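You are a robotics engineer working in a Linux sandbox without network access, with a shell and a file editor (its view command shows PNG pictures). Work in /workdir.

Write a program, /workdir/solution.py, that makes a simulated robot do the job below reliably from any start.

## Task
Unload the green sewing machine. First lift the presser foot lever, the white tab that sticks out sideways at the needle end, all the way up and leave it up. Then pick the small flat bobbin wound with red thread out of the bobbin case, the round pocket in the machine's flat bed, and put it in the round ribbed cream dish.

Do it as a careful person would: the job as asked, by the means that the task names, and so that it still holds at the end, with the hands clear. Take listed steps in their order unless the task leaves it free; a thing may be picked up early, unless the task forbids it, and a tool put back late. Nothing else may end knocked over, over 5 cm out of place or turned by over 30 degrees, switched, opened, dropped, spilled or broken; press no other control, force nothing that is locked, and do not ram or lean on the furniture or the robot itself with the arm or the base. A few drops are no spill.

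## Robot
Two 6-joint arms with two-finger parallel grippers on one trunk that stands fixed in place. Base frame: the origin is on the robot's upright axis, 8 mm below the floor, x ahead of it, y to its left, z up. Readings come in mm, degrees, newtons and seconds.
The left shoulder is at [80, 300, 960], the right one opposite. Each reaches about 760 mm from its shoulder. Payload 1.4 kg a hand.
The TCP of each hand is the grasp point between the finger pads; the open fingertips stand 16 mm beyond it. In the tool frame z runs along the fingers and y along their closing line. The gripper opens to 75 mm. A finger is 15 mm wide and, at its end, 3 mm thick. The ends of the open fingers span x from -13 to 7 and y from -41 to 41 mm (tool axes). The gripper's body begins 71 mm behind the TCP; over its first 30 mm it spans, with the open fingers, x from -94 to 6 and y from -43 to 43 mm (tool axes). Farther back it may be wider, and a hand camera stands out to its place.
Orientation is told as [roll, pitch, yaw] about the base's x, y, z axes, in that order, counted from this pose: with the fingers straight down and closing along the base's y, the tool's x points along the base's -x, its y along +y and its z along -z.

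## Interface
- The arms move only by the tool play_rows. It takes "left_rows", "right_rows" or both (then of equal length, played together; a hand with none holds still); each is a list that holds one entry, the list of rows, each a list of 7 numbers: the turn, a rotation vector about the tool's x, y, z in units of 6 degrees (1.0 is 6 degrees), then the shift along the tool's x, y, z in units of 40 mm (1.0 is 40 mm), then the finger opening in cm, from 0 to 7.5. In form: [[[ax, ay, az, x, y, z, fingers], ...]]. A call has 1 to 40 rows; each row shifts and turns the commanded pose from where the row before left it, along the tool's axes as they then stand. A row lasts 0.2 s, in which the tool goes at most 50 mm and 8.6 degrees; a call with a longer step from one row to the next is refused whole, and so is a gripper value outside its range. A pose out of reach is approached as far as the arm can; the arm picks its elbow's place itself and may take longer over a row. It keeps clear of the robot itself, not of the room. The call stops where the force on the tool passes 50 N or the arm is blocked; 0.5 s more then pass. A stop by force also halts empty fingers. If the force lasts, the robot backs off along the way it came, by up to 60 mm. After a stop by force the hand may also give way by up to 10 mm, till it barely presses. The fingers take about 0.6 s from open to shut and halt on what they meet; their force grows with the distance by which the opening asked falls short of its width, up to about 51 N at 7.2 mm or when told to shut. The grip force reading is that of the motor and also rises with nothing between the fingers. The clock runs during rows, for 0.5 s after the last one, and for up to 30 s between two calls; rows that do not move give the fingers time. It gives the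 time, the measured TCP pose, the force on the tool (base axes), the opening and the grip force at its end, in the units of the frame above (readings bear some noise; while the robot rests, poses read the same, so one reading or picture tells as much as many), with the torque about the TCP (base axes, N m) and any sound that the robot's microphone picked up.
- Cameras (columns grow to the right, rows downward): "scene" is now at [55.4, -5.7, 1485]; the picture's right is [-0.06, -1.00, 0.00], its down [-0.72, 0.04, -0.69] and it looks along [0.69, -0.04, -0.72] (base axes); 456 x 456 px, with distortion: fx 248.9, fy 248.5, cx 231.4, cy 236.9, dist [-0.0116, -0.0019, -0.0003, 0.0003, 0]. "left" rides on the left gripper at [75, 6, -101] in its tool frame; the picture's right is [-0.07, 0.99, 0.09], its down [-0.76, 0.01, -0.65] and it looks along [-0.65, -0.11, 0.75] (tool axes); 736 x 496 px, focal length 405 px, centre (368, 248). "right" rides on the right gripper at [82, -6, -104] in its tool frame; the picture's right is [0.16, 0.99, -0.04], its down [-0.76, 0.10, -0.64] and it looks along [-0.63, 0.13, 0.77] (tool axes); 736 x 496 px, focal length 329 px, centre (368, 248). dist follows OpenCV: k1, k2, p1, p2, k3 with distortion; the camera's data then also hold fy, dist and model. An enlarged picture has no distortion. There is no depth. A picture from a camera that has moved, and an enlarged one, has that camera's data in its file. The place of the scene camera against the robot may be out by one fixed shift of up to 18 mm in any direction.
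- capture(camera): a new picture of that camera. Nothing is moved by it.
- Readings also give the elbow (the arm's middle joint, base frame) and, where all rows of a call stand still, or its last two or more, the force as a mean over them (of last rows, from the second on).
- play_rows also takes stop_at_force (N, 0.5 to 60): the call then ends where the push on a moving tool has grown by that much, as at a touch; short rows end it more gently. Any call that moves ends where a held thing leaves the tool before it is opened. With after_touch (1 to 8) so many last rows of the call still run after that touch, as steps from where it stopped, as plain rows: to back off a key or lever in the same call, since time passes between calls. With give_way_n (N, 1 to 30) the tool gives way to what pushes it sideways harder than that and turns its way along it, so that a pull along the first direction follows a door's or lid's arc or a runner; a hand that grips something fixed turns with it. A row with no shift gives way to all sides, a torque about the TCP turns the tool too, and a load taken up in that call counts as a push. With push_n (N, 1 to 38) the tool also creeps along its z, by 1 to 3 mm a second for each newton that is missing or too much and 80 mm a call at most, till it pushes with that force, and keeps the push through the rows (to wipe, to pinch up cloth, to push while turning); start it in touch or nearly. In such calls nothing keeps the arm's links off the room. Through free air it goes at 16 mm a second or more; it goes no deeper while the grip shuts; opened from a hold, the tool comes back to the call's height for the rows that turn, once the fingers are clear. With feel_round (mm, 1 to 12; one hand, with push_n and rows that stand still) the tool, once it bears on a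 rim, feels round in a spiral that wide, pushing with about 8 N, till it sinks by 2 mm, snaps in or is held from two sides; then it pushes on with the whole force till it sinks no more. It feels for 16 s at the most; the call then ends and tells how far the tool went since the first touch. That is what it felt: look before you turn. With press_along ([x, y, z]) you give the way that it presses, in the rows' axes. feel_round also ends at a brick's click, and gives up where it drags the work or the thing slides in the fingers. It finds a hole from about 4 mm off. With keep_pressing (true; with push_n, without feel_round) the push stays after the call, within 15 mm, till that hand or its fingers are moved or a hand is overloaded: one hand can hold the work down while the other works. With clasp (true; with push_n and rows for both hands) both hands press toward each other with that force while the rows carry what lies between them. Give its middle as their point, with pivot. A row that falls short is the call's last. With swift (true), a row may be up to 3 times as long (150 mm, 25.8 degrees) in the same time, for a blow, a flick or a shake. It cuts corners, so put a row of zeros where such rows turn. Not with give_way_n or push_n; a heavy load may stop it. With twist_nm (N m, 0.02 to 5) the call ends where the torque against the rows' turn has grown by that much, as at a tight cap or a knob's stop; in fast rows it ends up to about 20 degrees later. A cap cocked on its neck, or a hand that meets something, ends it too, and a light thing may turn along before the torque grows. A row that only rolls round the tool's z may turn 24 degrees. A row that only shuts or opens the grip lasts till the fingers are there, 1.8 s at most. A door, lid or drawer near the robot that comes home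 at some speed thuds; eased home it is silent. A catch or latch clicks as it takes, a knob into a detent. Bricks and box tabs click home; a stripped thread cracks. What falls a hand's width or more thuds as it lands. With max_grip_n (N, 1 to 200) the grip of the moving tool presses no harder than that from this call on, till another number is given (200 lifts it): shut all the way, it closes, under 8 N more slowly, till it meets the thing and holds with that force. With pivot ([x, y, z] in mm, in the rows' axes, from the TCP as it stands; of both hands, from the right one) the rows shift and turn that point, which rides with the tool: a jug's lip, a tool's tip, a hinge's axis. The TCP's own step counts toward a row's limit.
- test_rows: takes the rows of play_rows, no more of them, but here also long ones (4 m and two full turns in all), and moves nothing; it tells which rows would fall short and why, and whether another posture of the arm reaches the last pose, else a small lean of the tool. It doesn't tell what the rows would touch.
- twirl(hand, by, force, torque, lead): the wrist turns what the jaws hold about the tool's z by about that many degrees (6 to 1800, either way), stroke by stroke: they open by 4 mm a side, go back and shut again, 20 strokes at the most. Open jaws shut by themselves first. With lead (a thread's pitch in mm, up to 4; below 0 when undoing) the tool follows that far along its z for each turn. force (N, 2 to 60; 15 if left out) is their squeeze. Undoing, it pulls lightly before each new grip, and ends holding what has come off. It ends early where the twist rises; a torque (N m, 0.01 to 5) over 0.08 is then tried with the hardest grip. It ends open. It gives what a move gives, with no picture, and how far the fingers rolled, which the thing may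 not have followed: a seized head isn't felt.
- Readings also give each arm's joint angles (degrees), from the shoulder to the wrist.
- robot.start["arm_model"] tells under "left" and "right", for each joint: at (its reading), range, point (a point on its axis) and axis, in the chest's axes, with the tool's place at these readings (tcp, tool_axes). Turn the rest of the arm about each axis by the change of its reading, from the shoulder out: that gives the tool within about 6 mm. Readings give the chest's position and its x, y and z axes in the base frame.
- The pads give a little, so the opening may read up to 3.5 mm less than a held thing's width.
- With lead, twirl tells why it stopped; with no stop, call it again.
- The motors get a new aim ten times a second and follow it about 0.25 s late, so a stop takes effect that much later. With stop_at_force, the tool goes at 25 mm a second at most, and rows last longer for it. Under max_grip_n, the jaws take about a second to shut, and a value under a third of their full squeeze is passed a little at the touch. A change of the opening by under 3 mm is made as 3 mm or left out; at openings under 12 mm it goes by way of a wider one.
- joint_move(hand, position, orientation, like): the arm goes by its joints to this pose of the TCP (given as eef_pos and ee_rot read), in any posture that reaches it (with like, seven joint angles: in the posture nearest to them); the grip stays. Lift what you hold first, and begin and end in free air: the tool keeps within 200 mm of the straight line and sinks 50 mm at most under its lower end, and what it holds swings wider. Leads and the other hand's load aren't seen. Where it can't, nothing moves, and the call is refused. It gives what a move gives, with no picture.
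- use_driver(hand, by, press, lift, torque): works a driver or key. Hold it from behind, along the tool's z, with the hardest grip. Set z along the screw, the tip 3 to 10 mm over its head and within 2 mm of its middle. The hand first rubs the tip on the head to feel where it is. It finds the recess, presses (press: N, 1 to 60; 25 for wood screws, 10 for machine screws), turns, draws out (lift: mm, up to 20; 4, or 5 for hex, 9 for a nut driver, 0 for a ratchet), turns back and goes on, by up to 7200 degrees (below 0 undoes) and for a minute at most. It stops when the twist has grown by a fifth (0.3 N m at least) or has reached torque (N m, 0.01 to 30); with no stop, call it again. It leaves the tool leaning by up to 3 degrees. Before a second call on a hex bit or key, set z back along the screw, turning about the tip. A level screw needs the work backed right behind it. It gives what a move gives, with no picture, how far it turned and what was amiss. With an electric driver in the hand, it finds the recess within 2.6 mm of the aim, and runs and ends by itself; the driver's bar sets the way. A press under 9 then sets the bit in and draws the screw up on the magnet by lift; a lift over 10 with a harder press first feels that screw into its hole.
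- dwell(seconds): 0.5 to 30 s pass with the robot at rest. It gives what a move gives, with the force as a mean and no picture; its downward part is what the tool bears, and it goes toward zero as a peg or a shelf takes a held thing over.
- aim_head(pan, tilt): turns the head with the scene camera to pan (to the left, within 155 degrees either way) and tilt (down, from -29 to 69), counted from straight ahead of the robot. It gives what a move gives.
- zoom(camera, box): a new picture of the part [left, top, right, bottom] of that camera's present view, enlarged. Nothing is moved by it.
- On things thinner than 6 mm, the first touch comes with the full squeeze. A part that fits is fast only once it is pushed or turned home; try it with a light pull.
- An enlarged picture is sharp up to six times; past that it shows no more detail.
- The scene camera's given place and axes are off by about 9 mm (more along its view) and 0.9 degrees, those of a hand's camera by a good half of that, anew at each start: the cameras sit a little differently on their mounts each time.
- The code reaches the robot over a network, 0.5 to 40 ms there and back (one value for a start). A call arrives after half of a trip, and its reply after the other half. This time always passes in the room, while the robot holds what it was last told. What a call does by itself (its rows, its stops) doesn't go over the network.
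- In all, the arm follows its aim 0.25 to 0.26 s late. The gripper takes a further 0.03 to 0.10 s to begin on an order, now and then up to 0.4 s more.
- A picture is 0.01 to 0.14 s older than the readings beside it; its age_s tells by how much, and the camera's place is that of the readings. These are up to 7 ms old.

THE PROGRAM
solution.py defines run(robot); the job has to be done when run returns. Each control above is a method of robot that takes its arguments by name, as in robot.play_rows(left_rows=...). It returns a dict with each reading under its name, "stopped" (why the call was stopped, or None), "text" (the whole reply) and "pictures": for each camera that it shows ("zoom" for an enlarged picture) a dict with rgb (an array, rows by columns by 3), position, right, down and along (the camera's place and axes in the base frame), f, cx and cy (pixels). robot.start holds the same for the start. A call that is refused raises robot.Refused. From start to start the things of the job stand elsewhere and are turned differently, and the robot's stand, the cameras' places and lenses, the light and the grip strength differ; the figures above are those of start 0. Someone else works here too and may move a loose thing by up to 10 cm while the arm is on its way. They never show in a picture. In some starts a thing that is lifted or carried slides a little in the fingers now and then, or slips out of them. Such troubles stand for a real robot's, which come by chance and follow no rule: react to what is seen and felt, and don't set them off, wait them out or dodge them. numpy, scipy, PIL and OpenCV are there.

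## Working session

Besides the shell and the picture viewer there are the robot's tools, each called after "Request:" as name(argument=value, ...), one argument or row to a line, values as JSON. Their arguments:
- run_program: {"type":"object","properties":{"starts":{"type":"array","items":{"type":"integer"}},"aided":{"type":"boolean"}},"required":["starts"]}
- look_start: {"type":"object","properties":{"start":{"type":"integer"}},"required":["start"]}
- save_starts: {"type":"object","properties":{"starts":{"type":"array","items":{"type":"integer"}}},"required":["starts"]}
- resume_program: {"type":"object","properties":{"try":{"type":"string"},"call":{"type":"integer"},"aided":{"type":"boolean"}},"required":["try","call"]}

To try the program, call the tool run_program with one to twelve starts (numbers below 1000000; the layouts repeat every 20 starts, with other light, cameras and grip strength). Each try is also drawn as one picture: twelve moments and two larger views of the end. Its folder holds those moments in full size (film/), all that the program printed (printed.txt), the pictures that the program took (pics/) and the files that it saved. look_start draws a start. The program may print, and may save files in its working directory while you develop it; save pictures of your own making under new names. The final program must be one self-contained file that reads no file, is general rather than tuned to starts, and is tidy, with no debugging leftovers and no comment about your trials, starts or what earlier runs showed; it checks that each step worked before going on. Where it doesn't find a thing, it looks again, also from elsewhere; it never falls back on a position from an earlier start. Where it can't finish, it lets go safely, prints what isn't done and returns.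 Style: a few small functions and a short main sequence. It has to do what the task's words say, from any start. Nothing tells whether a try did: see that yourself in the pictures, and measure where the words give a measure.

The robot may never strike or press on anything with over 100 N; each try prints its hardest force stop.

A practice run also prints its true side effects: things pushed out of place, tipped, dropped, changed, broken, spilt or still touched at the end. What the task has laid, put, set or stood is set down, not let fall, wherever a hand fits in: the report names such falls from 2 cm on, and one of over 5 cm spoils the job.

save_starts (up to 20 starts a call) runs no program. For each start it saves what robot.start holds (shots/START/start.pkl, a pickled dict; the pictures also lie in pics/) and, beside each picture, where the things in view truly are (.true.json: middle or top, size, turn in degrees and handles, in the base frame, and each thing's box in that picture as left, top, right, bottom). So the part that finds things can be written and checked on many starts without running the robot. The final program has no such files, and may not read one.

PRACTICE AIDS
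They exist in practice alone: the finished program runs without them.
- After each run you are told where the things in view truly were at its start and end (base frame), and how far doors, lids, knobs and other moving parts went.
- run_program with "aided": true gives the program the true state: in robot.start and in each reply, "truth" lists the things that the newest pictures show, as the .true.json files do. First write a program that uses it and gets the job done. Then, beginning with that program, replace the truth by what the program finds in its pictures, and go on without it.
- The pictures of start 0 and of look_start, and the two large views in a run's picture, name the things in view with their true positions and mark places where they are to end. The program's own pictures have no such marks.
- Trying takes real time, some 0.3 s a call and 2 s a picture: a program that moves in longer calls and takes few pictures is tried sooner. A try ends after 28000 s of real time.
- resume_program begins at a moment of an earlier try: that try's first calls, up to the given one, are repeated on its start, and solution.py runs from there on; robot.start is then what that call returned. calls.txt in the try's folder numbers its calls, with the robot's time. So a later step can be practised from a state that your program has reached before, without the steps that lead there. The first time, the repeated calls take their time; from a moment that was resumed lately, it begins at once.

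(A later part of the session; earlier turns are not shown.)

View /workdir/v/a.png

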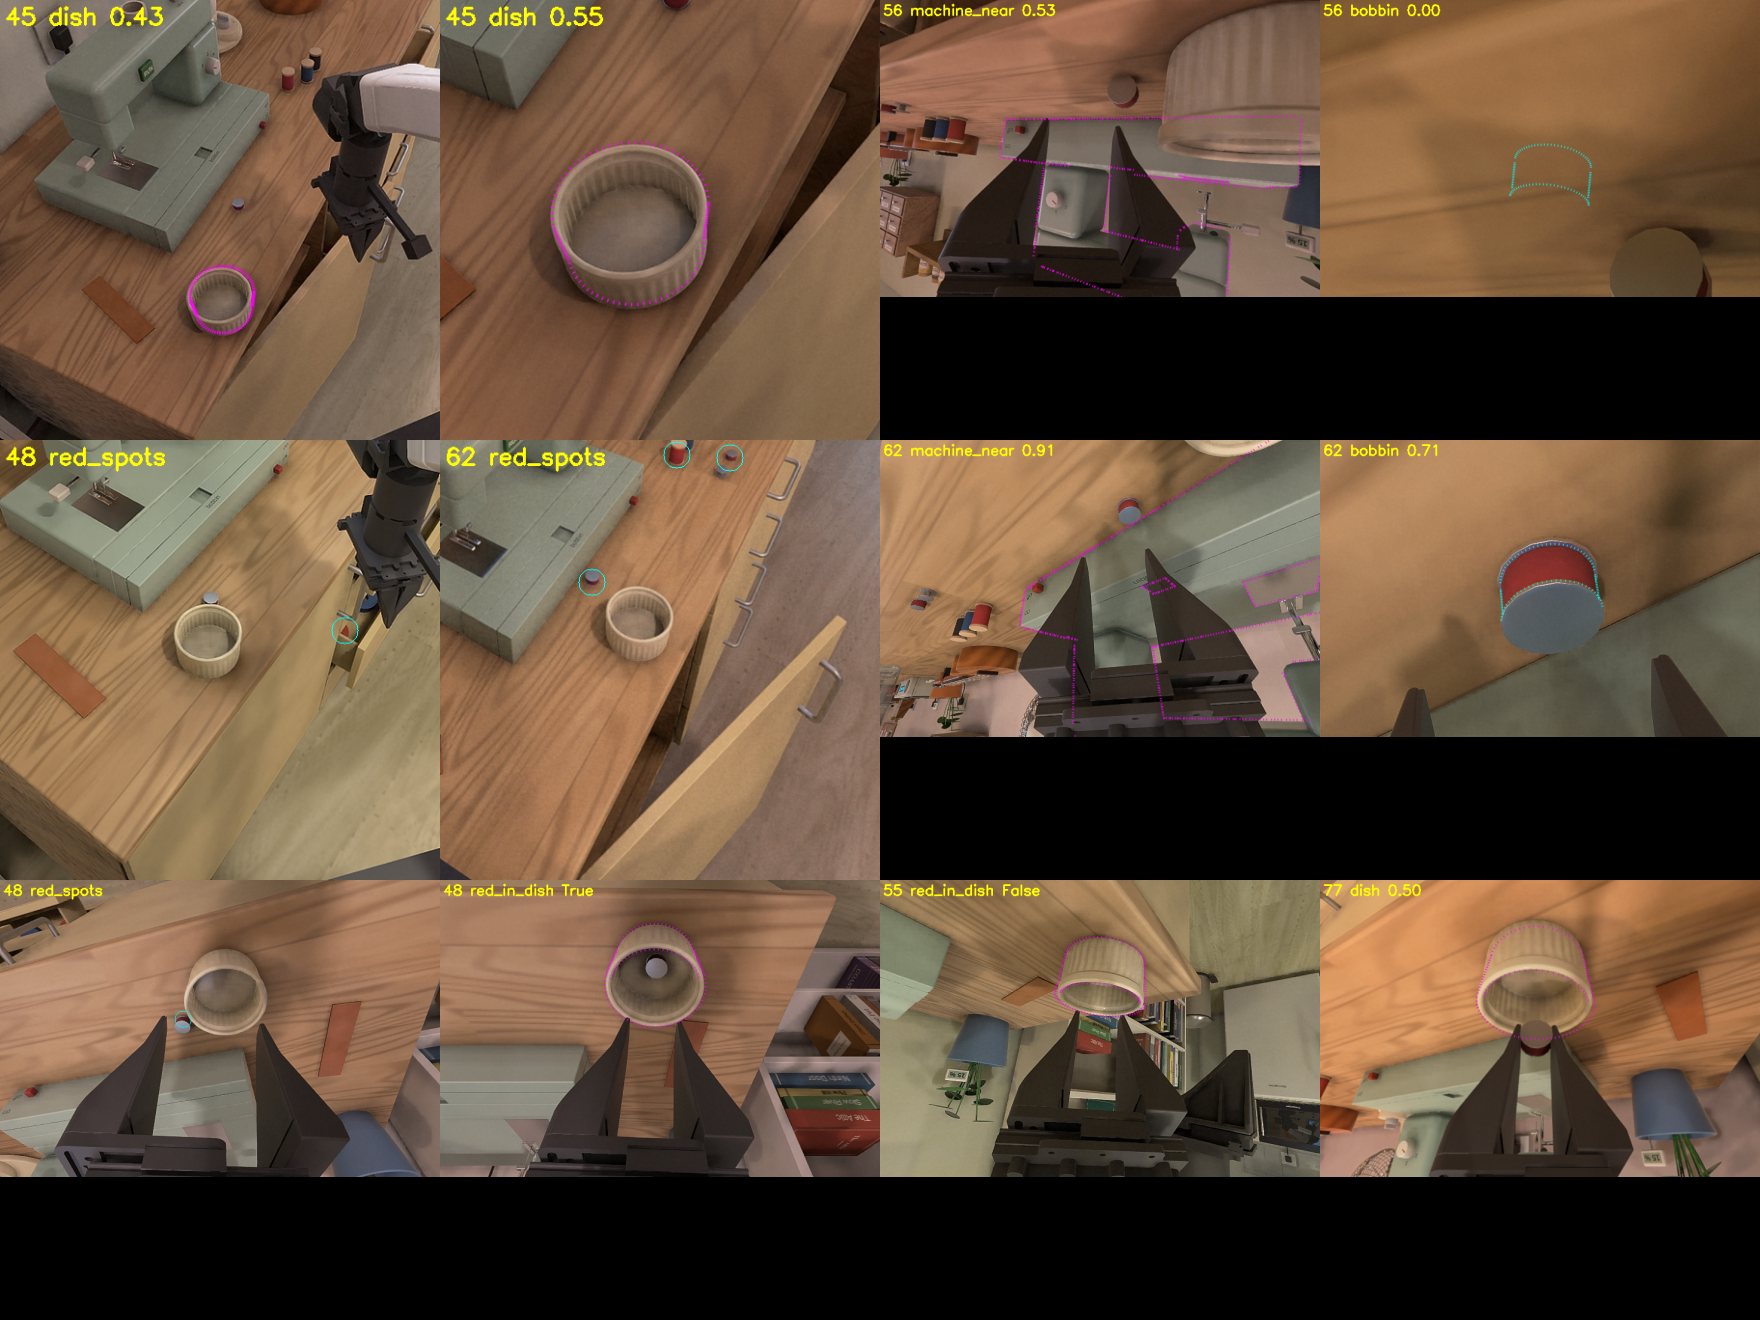

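```bash
cd /workdir; wc main.py; sed -n 1,420p main.py
```

```text
  829  4734 39091 main.py
"""Unload the sewing machine: raise the presser foot lever, then move the bobbin to the dish.

Things are found by fitting their outlines to colour edges. The arms are soft and their readings
are off, so each approach is measured anew by the hand's camera, against the fingertips.
Lengths are in mm, angles in degrees. The machine's own frame has its origin on the table under
the middle of the bed, x toward its back, y toward the needle end and z up.
"""
import functools
import itertools
from collections import namedtuple

import cv2
import numpy as np
from scipy.spatial.transform import Rotation

UP = np.array([0.0, 0.0, 1.0])

# The robot. Shapes of the hand are in tool axes; balls are (x, y, z, radius).
ARM_BASE = {"left": np.array([60.0, 300.0, 960.0]), "right": np.array([60.0, -300.0, 960.0])}
SHOULDER_OUT, UPPER_ARM, FOREARM, WRIST_LINK, ELBOW_KINK = 20.0, 264.0, 252.3, 73.9, 13.76
JOINT_LOW, JOINT_HIGH = np.array([-120, -35, 24, -83, -80, -113]), np.array([120, 115, 170, 83, 80, 113])
FINGERS_DOWN = np.diag([-1.0, 1.0, -1.0])
WRIST = np.array([-43.9, 0.0, -166.4])
DRAWN_BACK = {"left": np.array([20.0, -13, 134, 50, 0, 0]), "right": np.array([-20.0, -13, 134, 50, 0, 0])}
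FINGER_EDGE = np.array([(-17, 0, 1), (-4, 0, 16), (6.2, 0, 16), (6.8, 2.7, 16), (5.8, 7.6, -8)])
FINGER_HULL = np.array([*itertools.product((-5, 8), (-1, 4), [17]), *itertools.product((-70, 10), (-1, 28), [-72])])
PALM_HULL = np.array([*itertools.product((-94, 10), (-50, 50), (-101, -64))])
HAND_BALLS = np.array([(0, -22, 8, 6), (0, 22, 8, 6), *itertools.product((-4, -84), (-36, 36), [-76], [10]),
                       (84, 0, -106, 20), (35, 0, -110, 10), (-44, 0, -115, 36), (-44, 0, -166, 40)])

# The machine in its own frame. Boxes are (low corner, high corner, rounding).
BODY = [((-135, -190, 0), (-50, 190, 60), 1), ((-65, -190, 0), (135, 190, 60), 6),
        ((-30, -190, 185), (70, 140, 255), 14), ((-35, -190, 55), (75, -90, 200), 14),
        ((-25, 75, 135), (65, 140, 200), 10)]
BED_HALF, BED_TOP = np.array([135, 190]), 60
BED_INLAYS = [((-50, 75), (40, 135)), ((-113, -3), (-87, 23))]
TAB, TAB_TRAVEL = np.array([17.0, 165.0, 110.0]), 13
LEVER = [((-10, -12, -5), (10, 12, 5), 3), ((-3, -45, -3), (3, -10, 3), 2.5)]
POCKET, RED_SWITCH = np.array([-100.0, 10.0, 60.0]), np.array([-141.0, -145.0, 18.0])
TABLE_HEIGHT = 780

# The bobbin and the dish; the dish's (radius, height) are scaled to what is seen.
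THREAD_RADIUS, FLANGE_RADIUS, THREAD_HALF = 9.55, 10.35, 5
DISH_FOOT, DISH_RIM, DISH_MOUTH, SET_DOWN_HEIGHT = (41, 1), (45, 45), (41.5, 45), 18

# Weights of log red, green and blue under which a thing stands out from what is around it.
GREEN, RED, CREAM, DARK = np.array([(-8, 8, 0), (2, -3, 1), (-5, 2, 5), (1, -3, 0)], np.float32)

# A way to hold the hand: the point of the tool that is aimed, its roll, and its possible and best lean.
Grip = namedtuple("Grip", "point roll leans best_lean")
WEDGE = Grip(np.array([-2.0, 0.0, 10.0]), -90, range(66, 80, 2), 72)
PINCH = Grip(np.array([2.0, 0.0, 13.0]), 0, range(10, 68, 2), 20)
PEEK = Grip(np.array([5.0, 0.0, 110.0]), 0, range(0, 68, 4), -40)


class Trouble(Exception):
    """A step did not work."""


# ---------------------------------------------------------------- geometry

def unit(vectors):
    return vectors / np.linalg.norm(vectors, axis=-1, keepdims=True)


def turn(vector):
    return Rotation.from_rotvec(vector, degrees=True).as_matrix()


def turn_of(matrix):
    return Rotation.from_matrix(matrix).as_rotvec(degrees=True)


def bearing(vector):
    return np.degrees(np.arctan2(vector[1], vector[0]))


def attitude(yaw, lean, roll=0):
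    """Tool axes with the fingers leaning from straight down toward the bearing yaw."""
    return turn(yaw * UP) @ turn([0, -lean, 0]) @ FINGERS_DOWN @ turn(roll * UP)


def grid(reaches, steps):
    return np.array([*itertools.product(*(np.arange(-r, r + 0.1, s) for r, s in zip(reaches, steps)))])


class Pose:
    def __init__(self, place, axes):
        self.place, self.axes = np.array(place, float), axes

    def at(self, points):
        return np.asarray(points) @ self.axes.T + self.place

    def own(self, points):
        return (points - self.place) @ np.linalg.inv(self.axes).T

    def moved(self, shift):
        return Pose(self.place + shift, self.axes)

    def backed(self, back, up):
        return self.moved(up * UP - back * self.axes[:, 2])


def chain(side, joints):
    """Shoulder, elbow, knuckle and wrist of an arm, and its tool's axes."""
    swing = turn(joints[0] * UP)
    slopes = np.radians([90, joints[1], joints[1:3].sum() - ELBOW_KINK, joints[1:4].sum()])
    links = np.c_[np.sin(slopes), np.zeros(4), np.cos(slopes)] * np.c_[[SHOULDER_OUT, UPPER_ARM, FOREARM, WRIST_LINK]]
    hand = Rotation.from_euler("YXZ", [joints[1:4].sum(), -joints[4], joints[5]], degrees=True)
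    return ARM_BASE[side] + np.cumsum(links @ swing.T, axis=0), swing @ hand.as_matrix()


def tool_pose(side, joints):
    points, axes = chain(side, joints)
    return Pose(points[-1] - axes @ WRIST, axes)


def joints_for(side, tool):
    wrist = tool.at(WRIST) - ARM_BASE[side]
    swing = turn(bearing(wrist) * UP)
    slope, aside, roll = Rotation.from_matrix(swing.T @ tool.axes).as_euler("YXZ", degrees=True)
    out, _, high = wrist @ swing - turn([0, slope, 0])[:, 2] * WRIST_LINK - [SHOULDER_OUT, 0, 0]
    bend = np.arccos(np.clip((out**2 + high**2 - UPPER_ARM**2 - FOREARM**2) / (2 * UPPER_ARM * FOREARM), -1, 1))
    bend = max(bend, np.radians(JOINT_LOW[2] - ELBOW_KINK))
    shoulder = np.degrees(np.arctan2(out, high) - np.angle(UPPER_ARM + FOREARM * np.exp(1j * bend)))
    elbow = np.degrees(bend) + ELBOW_KINK
    return np.array([bearing(wrist), shoulder, elbow, slope % 360 - shoulder - elbow, -aside, roll])


# ---------------------------------------------------------------- outlines
# An outline is a function of the eye's place in the thing's frame. It gives very short strokes
# (pairs of points) that run clockwise round the thing as the eye sees it.

def strokes(corners, spacing=np.inf, least=1):
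    found = []
    for start, end in itertools.pairwise(np.array(corners, float)):
        count = int(np.linalg.norm(end - start) / spacing) + least
        points = start + (end - start) * np.c_[np.arange(count) + 0.5] / count
        found.append(np.stack([points, points + unit(end - start) / 100], axis=1))
    return np.concatenate(found)


@functools.cache
def box_edges(low, high, rounding):
    """Strokes both ways along each edge of a box, and the sides of the box that meet there."""
    edges, sides = [], []
    for start, end in itertools.permutations(grid((1, 1, 1), (2, 2, 2)), 2):
        if (start != end).sum() == 1:
            edges.append(strokes([np.where(signs > 0, high, low) - signs * rounding for signs in (start, end)], 1.5))
            sides += [start + end] * len(edges[-1])
    return np.concatenate(edges), np.array(sides)


def box_outline(eye, box):
    edges, sides = box_edges(*box)
    outward = unit(np.cross(edges[:, 1] - edges[:, 0], edges[:, 0] - eye))
    return (edges + box[2] * outward[:, None])[(outward * sides >= 0).all(axis=1)]


def first_hit(eye, points):
    """The share of the way to each point at which the line of sight meets the machine."""
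    hits = []
    for low, high, rounding in BODY:
        faces = np.array([low, high]) + np.c_[[1, -1]] * (0.43 * rounding + 0.3)
        shares = (faces[:, None] - eye) / (points - eye)
        enter, leave = shares.min(axis=0).max(axis=1), shares.max(axis=0).min(axis=1)
        hits.append(np.where((enter < leave) & (leave > 0), enter, np.inf))
    return np.min(hits, axis=0)


def machine_outline(eye):
    def in_sight(parts, share):
        shape = np.concatenate(parts)
        cells = np.round(unit(shape[:, 0] - eye) * 100) @ [1, 1e3, 1e6]
        shape = shape[np.unique(cells, return_index=True)[1]]
        return shape[first_hit(eye, shape[:, 0]) >= share]

    inlays = [strokes(np.c_[[a, c, c, a, a], [b, b, d, d, b], [BED_TOP] * 5], 1) for (a, b), (c, d) in BED_INLAYS]
    return np.concatenate([in_sight([box_outline(eye, box) for box in BODY], np.inf), in_sight(inlays, 1)])


def lever_outline(eye):
    return np.concatenate([box_outline(eye, box) for box in LEVER])


def half_ring(eye, radius, height, near=True):
    angles = np.linspace(0, 2 * np.pi, 72, endpoint=False)[:, None] + [0, 1e-3]
    ring = np.stack([radius * np.cos(angles), radius * np.sin(angles), np.full_like(angles, height)], axis=-1)
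    return ring[(ring[:, 0, :2] @ eye[:2] > radius**2) == near]


def flanks(eye, foot, top):
    """The two straight sides of a cone, given (radius, height) at its foot and top."""
    ends = np.array([(top[0], 0, top[1]), (foot[0], 0, foot[1])])
    aside = np.degrees(np.arccos(min(1, top[0] / np.hypot(*eye[:2]))))
    return [strokes(ends[::sign] @ turn((bearing(eye) + sign * aside) * UP).T, least=16) for sign in (-1, 1)]


def thread_outline(eye, sunk):
    """The red band of the bobbin; of one sunk in the pocket, its upper half."""
    ends = [half_ring(eye, FLANGE_RADIUS if sign * eye[2] > THREAD_HALF else THREAD_RADIUS, sign * THREAD_HALF)[:, ::sign]
            for sign in ((1,) if sunk else (1, -1))]
    return np.concatenate(ends + flanks(eye, (THREAD_RADIUS, -1 if sunk else -4), (THREAD_RADIUS, 3)))


def flange_outline(eye):
    return np.concatenate([half_ring(eye, FLANGE_RADIUS, 0, near) for near in (True, False)])


def dish_outline(eye):
    """The dish against the table; from close by, also the inner edge of its near rim."""
    arcs = [half_ring(eye, *DISH_RIM, near=False)[:, ::-1], half_ring(eye, *DISH_FOOT)[:, ::-1]]
    if np.linalg.norm(eye) < 400:
        arcs.append(half_ring(eye, *DISH_MOUTH))
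    return np.concatenate(arcs + flanks(eye, DISH_FOOT, DISH_RIM))


# ---------------------------------------------------------------- seeing

class View:
    """A picture, as logarithms of its colours, with its camera."""

    def __init__(self, picture, camera_error=0):
        self.eye = np.array(picture["position"]) + camera_error
        self.axes = np.array([picture[name] for name in ("right", "down", "along")])
        self.f, self.centre = picture["f"], np.array([picture["cx"], picture["cy"]]) - 0.5
        self.size = np.array(picture["rgb"].shape[1::-1])
        self.colours = np.log(cv2.GaussianBlur(picture["rgb"].astype(np.float32), (0, 0), 0.8) + 10)

    def pixel(self, points):
        seen = (points - self.eye) @ self.axes.T
        return seen[..., :2] / np.maximum(seen[..., 2:], 1) * self.f + self.centre

    def box(self, point, radius):
        """The part of the picture that holds a ball."""
        share = np.clip(2 * radius * self.f / ((point - self.eye) @ self.axes[2]) / self.size[1], 1 / 6, 1)
        corner = np.clip(self.pixel(point) - share * self.size / 2, 0, (1 - share) * self.size)
        return np.r_[corner, corner + share * self.size].astype(int).tolist()

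    def blank(self, points):
        cv2.fillConvexPoly(self.colours, cv2.convexHull(self.pixel(points).astype(np.int32)), (np.nan,) * 3)

    def edge(self, shape):
        """Pixels and outward normals of strokes."""
        ends = self.pixel(shape)
        return ends[..., 0, :], unit(ends[..., 1, :] - ends[..., 0, :])[..., ::-1] * [1, -1]

    def contrast(self, pixels, normals, tint):
        """How much more of the tint there is inside than outside; without one, any change of colour."""
        inside, outside = (cv2.remap(self.colours, (pixels + sign * normals).astype(np.float32), None,
                                     cv2.INTER_LINEAR, borderValue=(np.nan,) * 3) for sign in (-1, 1))
        return 3 * np.linalg.norm(inside - outside, axis=-1) if tint is None else (inside - outside) @ tint


def best(found):
    return max(found, key=lambda scored: scored[0])


def search(view, outline, tint, guess, shifts, span):
    """Score and pose of the shift that gives an outline most contrast, taken span pixels to each side."""
    shape = guess.at(outline(guess.own(view.eye)))
    shape = shape[(np.abs(view.pixel(shape[:, 0]) / view.size - 0.5) < 0.8).all(axis=1)]
    if len(shape) < 20:
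        return 0, guess
    pixels, normals = view.edge(shape[::len(shape) // 150 + 1] + shifts[:, None, None])
    scores = np.nansum(np.tanh(view.contrast(pixels, normals * span, tint)), axis=1) / pixels.shape[1]
    return scores.max(), guess.moved(shifts[scores.argmax()])


def nearest_edges(view, shape, tint, span):
    """For each stroke the strongest edge within span pixels: its pixel, normal and weight (NaN out of sight)."""
    pixels, normals = view.edge(shape)
    steps = np.linspace(-span, span, 2 * int(2 * span) + 1)
    found = view.contrast(pixels[:, None] + normals[:, None] * steps[:, None], 1.5 * normals[:, None], tint)
    hidden = np.isnan(found[:, len(steps) // 2])
    found = np.nan_to_num(found).clip(0) * (1 - (steps / span) ** 4 / 2)
    weights = np.where(hidden, np.nan, np.tanh(1.5 * found.max(axis=1)) ** 2)
    return pixels + normals * steps[found.argmax(axis=1), None], normals, weights


def fit(view, outline, tint, guess, spans, shift=30, tilt=0, spin=0, stretch=0):
    """Pull an outline onto the edges near it; gives the share of it that lies on one, and the pose.

    The last four tell how far the guess may be off (mm, degrees, percent of width and height).
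    """
    def posed(change):
        return Pose(guess.place + change[:3], turn(change[3:6]) @ guess.axes * (1 + change[[6, 6, 7]] / 100))

    def misses(change):
        return ((view.pixel(posed(change).at(shape[:, 0])) - edges) * normals).sum(axis=1) / span * 4

    prior = 1 / (np.r_[np.broadcast_to(shift, 3), tilt, tilt, spin, stretch, stretch] + 1e-3) ** 2
    change = np.zeros(8)
    for span in spans:
        shape = outline(posed(change).own(view.eye))
        if len(shape) < 20:
            return 0, guess
        edges, normals, weights = nearest_edges(view, posed(change).at(shape), tint, span)
        for _ in range(4):
            miss = misses(change)
            slopes = np.array([misses(change + step) - miss for step in np.eye(8) / 100]) * 100
            trusted = slopes * np.nan_to_num(weights) / (1 + miss**2) ** 2 / 10
            change = change - np.linalg.solve(trusted @ slopes.T + np.diag(prior), trusted @ miss + prior * change)
    on_edge = (np.abs(misses(change)) < 2) & (weights > 0.15)
    return on_edge.sum() / max(np.isfinite(weights).sum(), 40), posed(change)


def find_machine(view):
    """The machine anywhere on the table."""
    starts = [search(view, machine_outline, GREEN, Pose([x, y, TABLE_HEIGHT], turn(yaw * UP)),
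                     grid((120, 120, 0), (20, 20, 1)), view.f / 60)
              for x in (550, 810) for y in (-390, -130, 130, 390) for yaw in range(-110, 111, 10)]
    starts.sort(key=lambda scored: -scored[0])
    return best(fit(view, machine_outline, GREEN, start, (8, 5, 3, 3), spin=10) for _, start in starts[:4])


def find_machine_near(view, guess, spot):
    """The machine from close by, where the guess may be shifted and tipped about one of its spots."""
    def outline(eye):
        return machine_outline(eye + spot) - spot

    starts = [search(view, outline, GREEN, Pose(guess.at(spot), turn(tip) @ guess.axes),
                     grid((40, 40, 40), (8, 8, 8)), view.f / 30)[1]
              for tip in np.vstack([np.zeros(3), grid((3, 3, 3), (6, 6, 6))])]
    score, pose = best(fit(view, outline, GREEN, start, (24, 16, 12, 8, 5, 3), tilt=6, spin=6) for start in starts)
    return score, Pose(pose.at(-spot), pose.axes)


def find_fingers(view, tool, width):
    edge = FINGER_EDGE + [0, width / 2, 0]
    shape = np.concatenate([strokes(edge, least=15), strokes(edge[::-1] * [1, -1, 1], least=15)])
    _, start = search(view, lambda eye: shape, DARK, tool, grid((14, 14, 24), (1, 1, 4)) @ view.axes, view.f / 200)
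    return fit(view, lambda eye: shape, DARK, start, view.f / np.array([120, 140, 200, 280, 350]), 10, 0.3, 0.3)


def lever_rise(view, machine):
    """How far the lever stands above its lowest place."""
    shifts = (grid((0, 2, 10), (1, 1, 0.5)) + TAB_TRAVEL / 2 * UP) @ machine.axes.T
    _, lever = search(view, lever_outline, None, Pose(machine.at(TAB), machine.axes), shifts, 1.5)
    return machine.own(lever.place)[2] - TAB[2]


def find_bobbin(view, machine, spot):
    """The bobbin near a spot: seated in the pocket, lying flat, or standing on its rim."""
    def attempt(axes, sunk, tilt):
        outline = functools.partial(thread_outline, sunk=sunk)
        shifts = grid((10, 10, 16), (1, 1, 8)) @ [*view.axes[:2], unit(machine.at(spot) - view.eye)]
        _, start = search(view, outline, RED, Pose(machine.at(spot), axes), shifts, view.f / 150)
        return fit(view, outline, RED, start, view.f / np.array([90, 120, 140, 200, 280, 350]), 30, tilt, tilt)

    found = attempt(machine.axes, np.linalg.norm(spot - POCKET) < 15, 1)
    if found[0] > 0.7:
        return found
    return best([found] + [attempt(machine.axes @ turn(yaw * UP) @ turn([tip, 0, 0]), False, 20)
                           for tip in (25, 90) for yaw in range(0, 360, 30)])


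def find_dish(view, guess, reaches, **slack):
    """The dish within about reaches (along its x, y, z) of a guess."""
    pixels_per_mm = view.f / np.linalg.norm(guess.place - view.eye)
    shifts = grid((22.5, 22.5, reaches[2]), (5, 5, 12)) @ guess.axes.T
    starts = [search(view, dish_outline, CREAM, Pose(guess.at(tile), guess.axes), shifts, 3 * pixels_per_mm + 1)
              for tile in grid((*reaches[:2], 0), (50, 50, 1))]
    starts.sort(key=lambda scored: -scored[0])
    spans = np.maximum(2, pixels_per_mm * np.array([7, 5, 3.5, 2.5, 2]))
    return best(fit(view, dish_outline, CREAM, start, spans, **slack) for _, start in starts[:8])


def red_patches(view):
    """For each red patch its line of sight, as long as the focal length, and its width in pixels."""
    redness = view.colours @ RED
    _, _, boxes, centres = cv2.connectedComponentsWithStats(np.uint8(redness > np.nanpercentile(redness, 80) + 0.5))
    return [(np.r_[centre - view.centre, view.f] @ view.axes, box[2:4].max()) for box, centre in zip(boxes[1:], centres[1:])]


def reds_at_height(view, frame, height):
    """Red things as small as the bobbin, taken to lie at a height in some frame; gives their places in it."""
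    eye, spots = frame.own(view.eye), []
    for ray, width in red_patches(view):
        ray = frame.own(view.eye + ray) - eye
        mm_per_pixel = (height - eye[2]) / ray[2]
        if 6 < width * mm_per_pixel < 32:
            spots.append(eye + ray * mm_per_pixel)
    return spots


def red_in_dish(view, dish):
    return any(np.hypot(*spot[:2]) < DISH_MOUTH[0] for spot in reds_at_height(view, dish, DISH_MOUTH[1]))


def flange_in_dish(view, dish):
    """Whether the bobbin's round top shows in the dish, whose rim may hide the thread."""
    _, start = search(view, flange_outline, None, Pose(dish.at(20 * UP), np.eye(3)), grid((18, 18, 0), (1, 1, 1)), 1.5)
    return fit(view, flange_outline, None, start, (3, 2), shift=3)[0] > 0.65


def resting(spot):
    """Where the bobbin would lie on the bed or the table under a spot."""
    return np.r_[spot[:2], THREAD_HALF + BED_TOP * (np.abs(spot[:2]) < BED_HALF).all()]


def red_spots(view, machine):
    """Where small red things lie on the bed or the table, in the machine's frame."""
    spots = [spot for level in (BED_TOP, 0) for spot in reds_at_height(view, machine, level + THREAD_HALF)]
    return [spot for spot in spots if np.allclose(spot, resting(spot)) and np.linalg.norm(spot - RED_SWITCH) > 35
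            and first_hit(machine.own(view.eye), spot[None])[0] > 1]


def red_near(view, point):
    """The place nearest to a point that lies in line with a small red thing."""
    scaled = [(ray, width, ray @ (point - view.eye) / (ray @ ray)) for ray, width in red_patches(view)]
    places = [view.eye + ray * scale for ray, width, scale in scaled if 8 < width * scale < 32]
    return min((place for place in places if np.linalg.norm(place - point) < 50),
               key=lambda place: np.linalg.norm(place - point), default=point)


# ---------------------------------------------------------------- planning

def gaps(side, joints, machine, dish=None):
    """Room between parts of the arm and the table, whatever stands behind the tab, the machine and the dish."""
```

```bash
cd /workdir; sed -n 421,1000p main.py
```

```text
    (_, elbow, knuckle, wrist), axes = chain(side, joints)
    motor = wrist - 60 * (axes @ turn(-joints[5] * UP))[:, 0]
    points = machine.own(np.vstack([wrist + (HAND_BALLS[:, :3] - WRIST) @ axes.T, motor, knuckle, (knuckle + elbow) / 2]))
    found = [points[:, 2], 50 - points[:, 0]]
    found += [np.linalg.norm(points - points.clip(low, high), axis=1) for low, high, _ in BODY]
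    if dish:
        beside = np.linalg.norm((points - dish.place)[:, :2], axis=1) - DISH_RIM[0] * dish.axes[0, 0]
        found.append(np.hypot(beside, (points[:, 2] - DISH_RIM[1] * dish.axes[2, 2]).clip(0)))
    return np.min(found, axis=0) - np.r_[HAND_BALLS[:, 3], 36, 45, 50]


def strain(side, tool):
    """How near a pose brings the joints to their ends, or past them."""
    joints = joints_for(side, tool)
    tight = np.exp(-np.minimum(joints - JOINT_LOW, JOINT_HIGH - joints).clip(-30) / 6).sum()
    return 2 * tight + np.linalg.norm(tool_pose(side, joints.clip(JOINT_LOW, JOINT_HIGH)).place - tool.place)


def plan_grip(side, machine, spot, grip, dish=None):
    """Score and pose of the handiest way to bring the grip's point to a spot of the machine's frame."""
    def scored(swerve, lean):
        axes = machine.axes @ attitude(ahead + swerve, lean, grip.roll)
        tool = Pose(machine.at(spot) - axes @ grip.point, axes)
        close = np.exp(-gaps(side, joints_for(side, tool), machine, dish) / 9).sum()
        awkward = swerve**2 / 30 + ahead**2 / 10 + (lean - grip.best_lean) ** 2 / 3
        return -(200 * max(strain(side, tool), strain(side, tool.backed(40, 0))) + 700 * close + awkward), tool

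    ahead = bearing(spot - machine.own(ARM_BASE[side]))
    return best(scored(swerve, lean) for swerve in range(-72, 73, 4) for lean in grip.leans)


def plan_route(side, machine, start, end):
    """Joint angles on the way from start to end, raised or drawn forward as far as the machine requires."""
    def scored(up, forward):
        top = max(tool.place[2] for tool in ends) + up
        vias = [tool.moved((top - tool.place[2]) * UP - forward * machine.axes[:, 0]) for tool in ends]
        way = [start, *(joints_for(side, via).clip(JOINT_LOW, JOINT_HIGH) for via in vias), end]
        close = [margin - np.min([gaps(side, joints, machine) for joints in np.linspace(*leg, 10)], axis=0)
                 for leg, margin in zip(itertools.pairwise(way), (25, 35, 25))]
        return -(np.square(np.clip(close, 0, None)).sum() + 3 * (up + forward)), way[1:]

    ends = [tool_pose(side, start), tool_pose(side, end)]
    return best(scored(up, forward) for up in (0, 30, 70, 130) for forward in (0, 50, 100))[1]


# ---------------------------------------------------------------- the robot

def require(condition, complaint):
    if not condition:
        raise Trouble(complaint)


def otherwise(found, least, fallback):
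    return found[1] if found[0] >= least else fallback


def trusted(found, least, name):
    require(found[0] >= least, f"the {name} was not found")
    return found[1]


class Arm:
    """One arm, led by its joint angles so that their friction can be made up for."""

    def __init__(self, robot, side):
        self.robot, self.side, self.reply = robot, side, robot.start
        self.command = self.goal = self.joints
        self.homes = [self.joints, DRAWN_BACK[side]]
        self.heading = np.zeros(6)
        self.opening = 60
        self.camera_error, self.camera_score = np.zeros(3), 0

    @property
    def tool(self):
        turned = Rotation.from_euler("xyz", self.reply[f"{self.side}_ee_rot"], degrees=True)
        return Pose(self.reply[f"{self.side}_eef_pos"], turned.as_matrix() @ FINGERS_DOWN)

    @property
    def joints(self):
        return joints_for(self.side, self.tool)

    @property
    def width(self):
        return self.reply[f"{self.side}_gripper_width"]

    def lead(self):
        """How far the command has to lie ahead of the goal, for the way each joint last went."""
        load = np.linalg.norm((tool_pose(self.side, self.goal).place - ARM_BASE[self.side])[:2]) / 720
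        return [0, -0.3 * load, 0.3, -0.2, 0, 0] + self.heading * [0.15, 0.15 + 0.7 * load, 0.35, 0.35, 0.25, 0.25]

    def send(self, commands, rest):
        """Play joint commands, then rest for some rows."""
        rows = []
        for joints in commands:
            start, self.command = tool_pose(self.side, self.command), joints.clip(JOINT_LOW, JOINT_HIGH)
            end = tool_pose(self.side, self.command)
            twist, shift = turn_of(start.axes.T @ end.axes), start.own(end.place)
            count = int(max(np.linalg.norm(shift) / 45, np.linalg.norm(twist) / 8)) + 1
            rows += [[*twist / count / 6, *shift @ turn(twist * done / count) / count / 40] for done in range(count)]
        rows = [[*map(float, row), self.opening / 10] for row in rows + [[0] * 6] * rest]
        for first in range(0, len(rows), 40):
            self.reply = self.robot.play_rows(**{f"{self.side}_rows": [rows[first:first + 40]]})
            if self.reply["stopped"] or "out of reach" in self.reply["text"]:
                self.command = self.goal = self.joints
                raise Trouble(self.reply["stopped"] or "a pose was out of reach")

    def follow(self, goals, rest=2):
        commands = []
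        for goal in np.clip(goals, JOINT_LOW, JOINT_HIGH):
            count = int(np.linalg.norm((goal - self.goal) / [4, 4, 6.5, 8, 8, 10])) + 1
            for joints in np.linspace(self.goal, goal, count + 1)[1:]:
                self.heading, self.goal = np.clip(self.heading + 10 * (joints - self.goal), -1, 1), joints
                commands.append(joints + self.lead())
        self.send(commands, rest)

    def travel(self, machine, tool):
        self.follow(plan_route(self.side, machine, self.goal, joints_for(self.side, tool).clip(JOINT_LOW, JOINT_HIGH)))
        require(np.linalg.norm(self.tool.place - tool.place) < 50, "the hand did not get where it was sent")

    def line(self, tool, step=10):
        start = tool_pose(self.side, self.goal)
        twist, shift = turn_of(start.axes.T @ tool.axes), tool.place - start.place
        count = int(max(np.linalg.norm(shift) / step, np.linalg.norm(twist) / 6)) + 1
        self.follow([joints_for(self.side, Pose(start.place + shift * share, start.axes @ turn(twist * share)))
                     for share in np.linspace(0, 1, count + 1)[1:]])

    def reach(self, tool):
        """Go straight to a pose in free air and take out the error that is left."""
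        self.line(tool)
        for _ in range(3):
            if np.linalg.norm((self.tool.place - tool_pose(self.side, self.goal).place) * [1, 1, 0.6]) < 1.5:
                break
            error, lead = self.goal - self.joints, self.lead()
            self.heading = np.clip(self.heading + 5 * error, -1, 1)
            self.send([self.command + 0.8 * error + self.lead() - lead], rest=1)

    def fingers(self, opening):
        self.opening = opening
        self.send([], rest=2)

    def holds_bobbin(self):
        return self.opening == 0 and 7 < self.width < 26

    def look(self, point=None, radius=None, with_hand=False):
        """A picture from the hand, enlarged round a point if one is given; the hand itself is blanked out."""
        error = self.tool.axes @ self.camera_error
        view = View(self.robot.capture(camera=self.side)["pictures"][self.side], error)
        if point is not None:
            view = View(self.robot.zoom(camera=self.side, box=view.box(point, radius))["pictures"]["zoom"], error)
        if not with_hand:
            finger = FINGER_HULL + [0, self.width / 2, 0]
            for hull in (finger, finger * [1, -1, 1], PALM_HULL):
                view.blank(self.tool.at(hull))
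        return view

    def calibrate(self):
        """Measure where the camera truly sits by the open fingers in its picture."""
        if self.camera_score < 0.85:
            score, seen = find_fingers(self.look(self.tool.place, 40, with_hand=True), self.tool, self.width)
            if score > max(self.camera_score, 0.45):
                self.camera_error, self.camera_score = self.camera_error - self.tool.own(seen.place), score
        require(self.camera_score > 0, "the fingertips were not found")


class Room:
    """The arms and what is known: the machine in the base frame, all else in the machine's frame."""

    def __init__(self, robot):
        self.robot = robot
        self.arms = [Arm(robot, side) for side in ARM_BASE]
        self.machine = self.dish = self.other_reds = None
        self.bobbin = self.taken_from = POCKET

    def zoom(self, box):
        return View(self.robot.zoom(camera="scene", box=box)["pictures"]["zoom"])

    def overview(self):
        return self.zoom([0, 0, *self.robot.start["pictures"]["scene"]["rgb"].shape[1::-1]])

    def dish_by(self, machine):
        return Pose(machine.at(self.dish.place), machine.axes @ self.dish.axes)

    def carrier(self):
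        return next((arm for arm in self.arms if arm.holds_bobbin()), None)

    def handiest_arm(self, spot, grip):
        """The arm that suits a grip best, and its pose for it; the other one goes home."""
        _, tool, arm = best((*plan_grip(arm.side, self.machine, spot, grip, self.dish), arm) for arm in self.arms)
        self.send_home(but=arm)
        return arm, tool

    def send_home(self, but=None):
        for arm in self.arms:
            if arm is not but and not np.allclose(arm.goal, arm.homes[0], atol=0.1):
                arm.follow(plan_route(arm.side, self.machine, arm.goal, arm.homes[0]) if self.machine else arm.homes[:1])

    def change_view(self):
        """Draw the arms back out of the head camera's way, or bring them forward again."""
        for arm in self.arms:
            arm.homes.reverse()
        self.send_home()


# ---------------------------------------------------------------- looking round

def locate_dish(room, overview):
    """Note the dish's place if the head camera sees it on the table; tells whether it does."""
    machine = room.machine
    dish = Pose(machine.at([-160, 100, 0]), machine.axes)
    for radius, reaches in ((420, (250, 500, 0)), (90, (25, 25, 0))):
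        view = room.zoom(overview.box(dish.place, radius))
        score, dish = find_dish(view, Pose(dish.place, machine.axes), reaches, shift=(30, 30, 1), stretch=7)
    if score > 0.65:
        room.dish = Pose(machine.own(dish.place), machine.axes.T @ dish.axes)
    return score > 0.65


def survey(room):
    """Find the machine and the dish with the head camera, moving the arms and the head if they are hidden."""
    room.send_home()
    pan, tilt = room.robot.start["head pan, tilt"]
    for least, next_pan in ((0.8, 0), (0.55, 30), (0.5, -30), (0.5, 0), (0.5, 0)):
        overview = room.overview()
        rough = find_machine(overview)[1]
        view = room.zoom(overview.box(rough.at(110 * UP), 290))
        score, machine = fit(view, machine_outline, GREEN, rough, (10, 6, 4, 3), tilt=1, spin=5)
        if score > (0.5 if room.machine else least):
            room.machine = Pose(machine.place, turn(bearing(machine.axes[:, 0]) * UP))
            if locate_dish(room, overview):
                return
        room.change_view()
        room.robot.aim_head(pan=pan + next_pan, tilt=tilt)
    raise Trouble(f"the {'dish' if room.machine else 'sewing machine'} was not found")


def head_look(room, spot):
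    """A picture of a spot from the head, with the poses of the machine and the dish in it."""
    return room.zoom(room.overview().box(room.machine.at(spot), 280)), room.machine, room.dish_by(room.machine)


def hand_look(room, spot):
    """A picture of a spot from a hand above it, with the poses of the machine and the dish (or None) in it."""
    arm, tool = room.handiest_arm(spot, PEEK)
    arm.opening = 60
    arm.travel(room.machine, tool.backed(40, 0))
    view = arm.look()
    machine = otherwise(find_machine_near(view, room.machine, spot), 0.6, room.machine)
    return view, machine, otherwise(find_dish(view, room.dish_by(machine), (50, 50, 48), tilt=4), 0.52, None)


def seek_bobbin(room):
    """Where the bobbin lies, sought from one viewpoint after another; None if it is in the dish."""
    if room.other_reds is None:
        view, machine, _ = head_look(room, POCKET)
        room.other_reds = [spot for spot in red_spots(view, machine) if np.linalg.norm(spot - POCKET) > 130]
        return POCKET
    places = [room.bobbin, resting(room.dish.place), POCKET]
    for look, place in itertools.product((head_look, hand_look), places):
        view, machine, dish = look(room, place)
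        if dish and red_in_dish(view, dish):
            return None
        spots = [spot for spot in red_spots(view, machine) if np.linalg.norm(spot - place) < 250
                 and all(np.linalg.norm(spot - other) > 50 for other in room.other_reds)]
        if spots:
            return min(spots, key=lambda spot: np.linalg.norm(spot - room.bobbin))
    room.change_view()
    raise Trouble("the bobbin was not found")


# ---------------------------------------------------------------- the job

def spread_under_tab(arm):
    """Open the fingers little by little, one on the bed and one under the tab; tells whether the lever clicked."""
    clicked = False
    for opening in range(22, 60, 4):
        arm.fingers(opening)
        clicked = clicked or "click" in str(arm.reply.get("heard"))
        if opening - arm.width > (1.5 if clicked else 7):
            break
    return clicked


def lift_lever(room):
    under_tab = TAB - 27 * UP
    arm, wedge = room.handiest_arm(under_tab, WEDGE)
    arm.opening = 46
    arm.travel(room.machine, wedge.backed(85, 22))
    arm.calibrate()
    machine = trusted(find_machine_near(arm.look(), room.machine, TAB), 0.55, "needle end")
    wedge = plan_grip(arm.side, machine, under_tab, WEDGE, room.dish)[1]
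    try:
        arm.opening = 0
        arm.reach(wedge.backed(40, 0))
        before = machine.at(TAB)
        machine = trusted(find_machine_near(arm.look(), machine, TAB), 0.55, "needle end")
        require(np.linalg.norm(machine.at(TAB) - before) < 15, "two looks at the lever disagree")
        wedge = wedge.moved(machine.at(TAB) - before)
        arm.reach(wedge)
        clicked = spread_under_tab(arm)
    finally:
        arm.fingers(14)
        arm.line(wedge.backed(70, 5))
    view = arm.look()
    rise = lever_rise(view, trusted(find_machine_near(view, machine, TAB), 0.55, "needle end"))
    require(rise > (2 if clicked else TAB_TRAVEL - 2.5), "the lever is not all the way up")


def pick_bobbin(room, spot):
    """Set the fingertips down beside the bobbin, pinch it and lift it; gives the arm that holds it."""
    arm, pinch = room.handiest_arm(spot, PINCH)
    arm.opening = 40
    arm.travel(room.machine, pinch.backed(45, 35))
    arm.calibrate()
    view = arm.look()
    machine = otherwise(find_machine_near(view, room.machine, spot), 0.6, room.machine)
    spot = machine.own(red_near(view, machine.at(spot)))
    bobbin = trusted(find_bobbin(arm.look(machine.at(spot), 35), machine, spot), 0.4, "bobbin")
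    spot = room.bobbin = room.taken_from = machine.own(bobbin.place)
    room.machine = room.machine.moved(bobbin.place - room.machine.at(spot))
    pinch = plan_grip(arm.side, machine, spot, PINCH, room.dish)[1]
    try:
        arm.reach(pinch.backed(0, 22))
        bobbin = trusted(find_bobbin(arm.look(bobbin.place, 30), machine, spot), 0.4, "bobbin")
        pinch = pinch.moved(bobbin.place - machine.at(spot))
        arm.reach(pinch.backed(0, 12))
        arm.line(pinch, step=4)
        arm.fingers(0)
    finally:
        arm.line(pinch.backed(0, 35), step=8)
    require(arm.holds_bobbin(), "the bobbin is not in the fingers")
    return arm


def carry_to_dish(room, arm):
    """Bring the bobbin over the dish, following it if it is moved; gives the dish and the pose to let go in."""
    dish = room.dish_by(room.machine)
    for look in range(4):
        release = plan_grip(arm.side, room.machine, room.machine.own(dish.place) + SET_DOWN_HEIGHT * UP, PINCH)[1]
        if look == 0:
            arm.travel(room.machine, release.backed(60, 45))
        else:
            arm.reach(release.backed(25, 38))
        require(arm.holds_bobbin(), "the bobbin is not in the fingers")
        before, dish = dish, trusted(find_dish(arm.look(), dish, (125, 125, 48), tilt=3, stretch=1), 0.5, "dish")
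        if look > 0 and np.linalg.norm(dish.place - before.place) < 12:
            return dish, release.moved(dish.place - before.place)
    raise Trouble("the looks at the dish disagree")


def set_down(arm, release):
    try:
        arm.line(release.backed(0, 55))
        arm.reach(release.backed(0, 15))
        arm.line(release, step=5)
        arm.fingers(30)
    finally:
        arm.line(release.backed(0, 70), step=15)


def move_bobbin(room):
    arm = room.carrier()
    if not arm:
        spot = seek_bobbin(room)
        if spot is None:
            return
        arm = pick_bobbin(room, spot)
    try:
        dish, release = carry_to_dish(room, arm)
        set_down(arm, release)
    finally:
        room.bobbin = resting(room.machine.own(arm.tool.place))
    arm.travel(room.machine, plan_grip(arm.side, room.machine, room.machine.own(dish.place) + 10 * UP, PEEK)[1])
    view = arm.look()
    dish = trusted(find_dish(view, dish, (25, 25, 24), tilt=3, stretch=1), 0.5, "dish")
    require(red_in_dish(view, dish) or flange_in_dish(view, dish), "the bobbin is not seen in the dish")


def persist(room, step, tries):
    """Try a step until it works, each time after a new look round; tells whether it did."""
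    for _ in range(tries):
        try:
            survey(room)
            step(room)
            return True
        except (Trouble, room.robot.Refused) as trouble:
            print("Trouble:", trouble)
    return False


def withdraw(room):
    """Put the bobbin back where it was taken if it is still held, and take the hands away."""
    try:
        arm = room.carrier()
        if arm:
            release = plan_grip(arm.side, room.machine, room.taken_from + 8 * UP, PINCH, room.dish)[1]
            arm.travel(room.machine, release.backed(0, 60))
            set_down(arm, release)
        room.send_home()
    except (Trouble, room.robot.Refused) as trouble:
        print("The hands are not clear:", trouble)


def run(robot):
    room = Room(robot)
    if not persist(room, lift_lever, 4):
        print("Not done: the lever is not up, and the bobbin is still in the machine.")
    elif not persist(room, move_bobbin, 8):
        print("Not done: the lever is up, but the bobbin is not in the dish.")
    withdraw(room)
```

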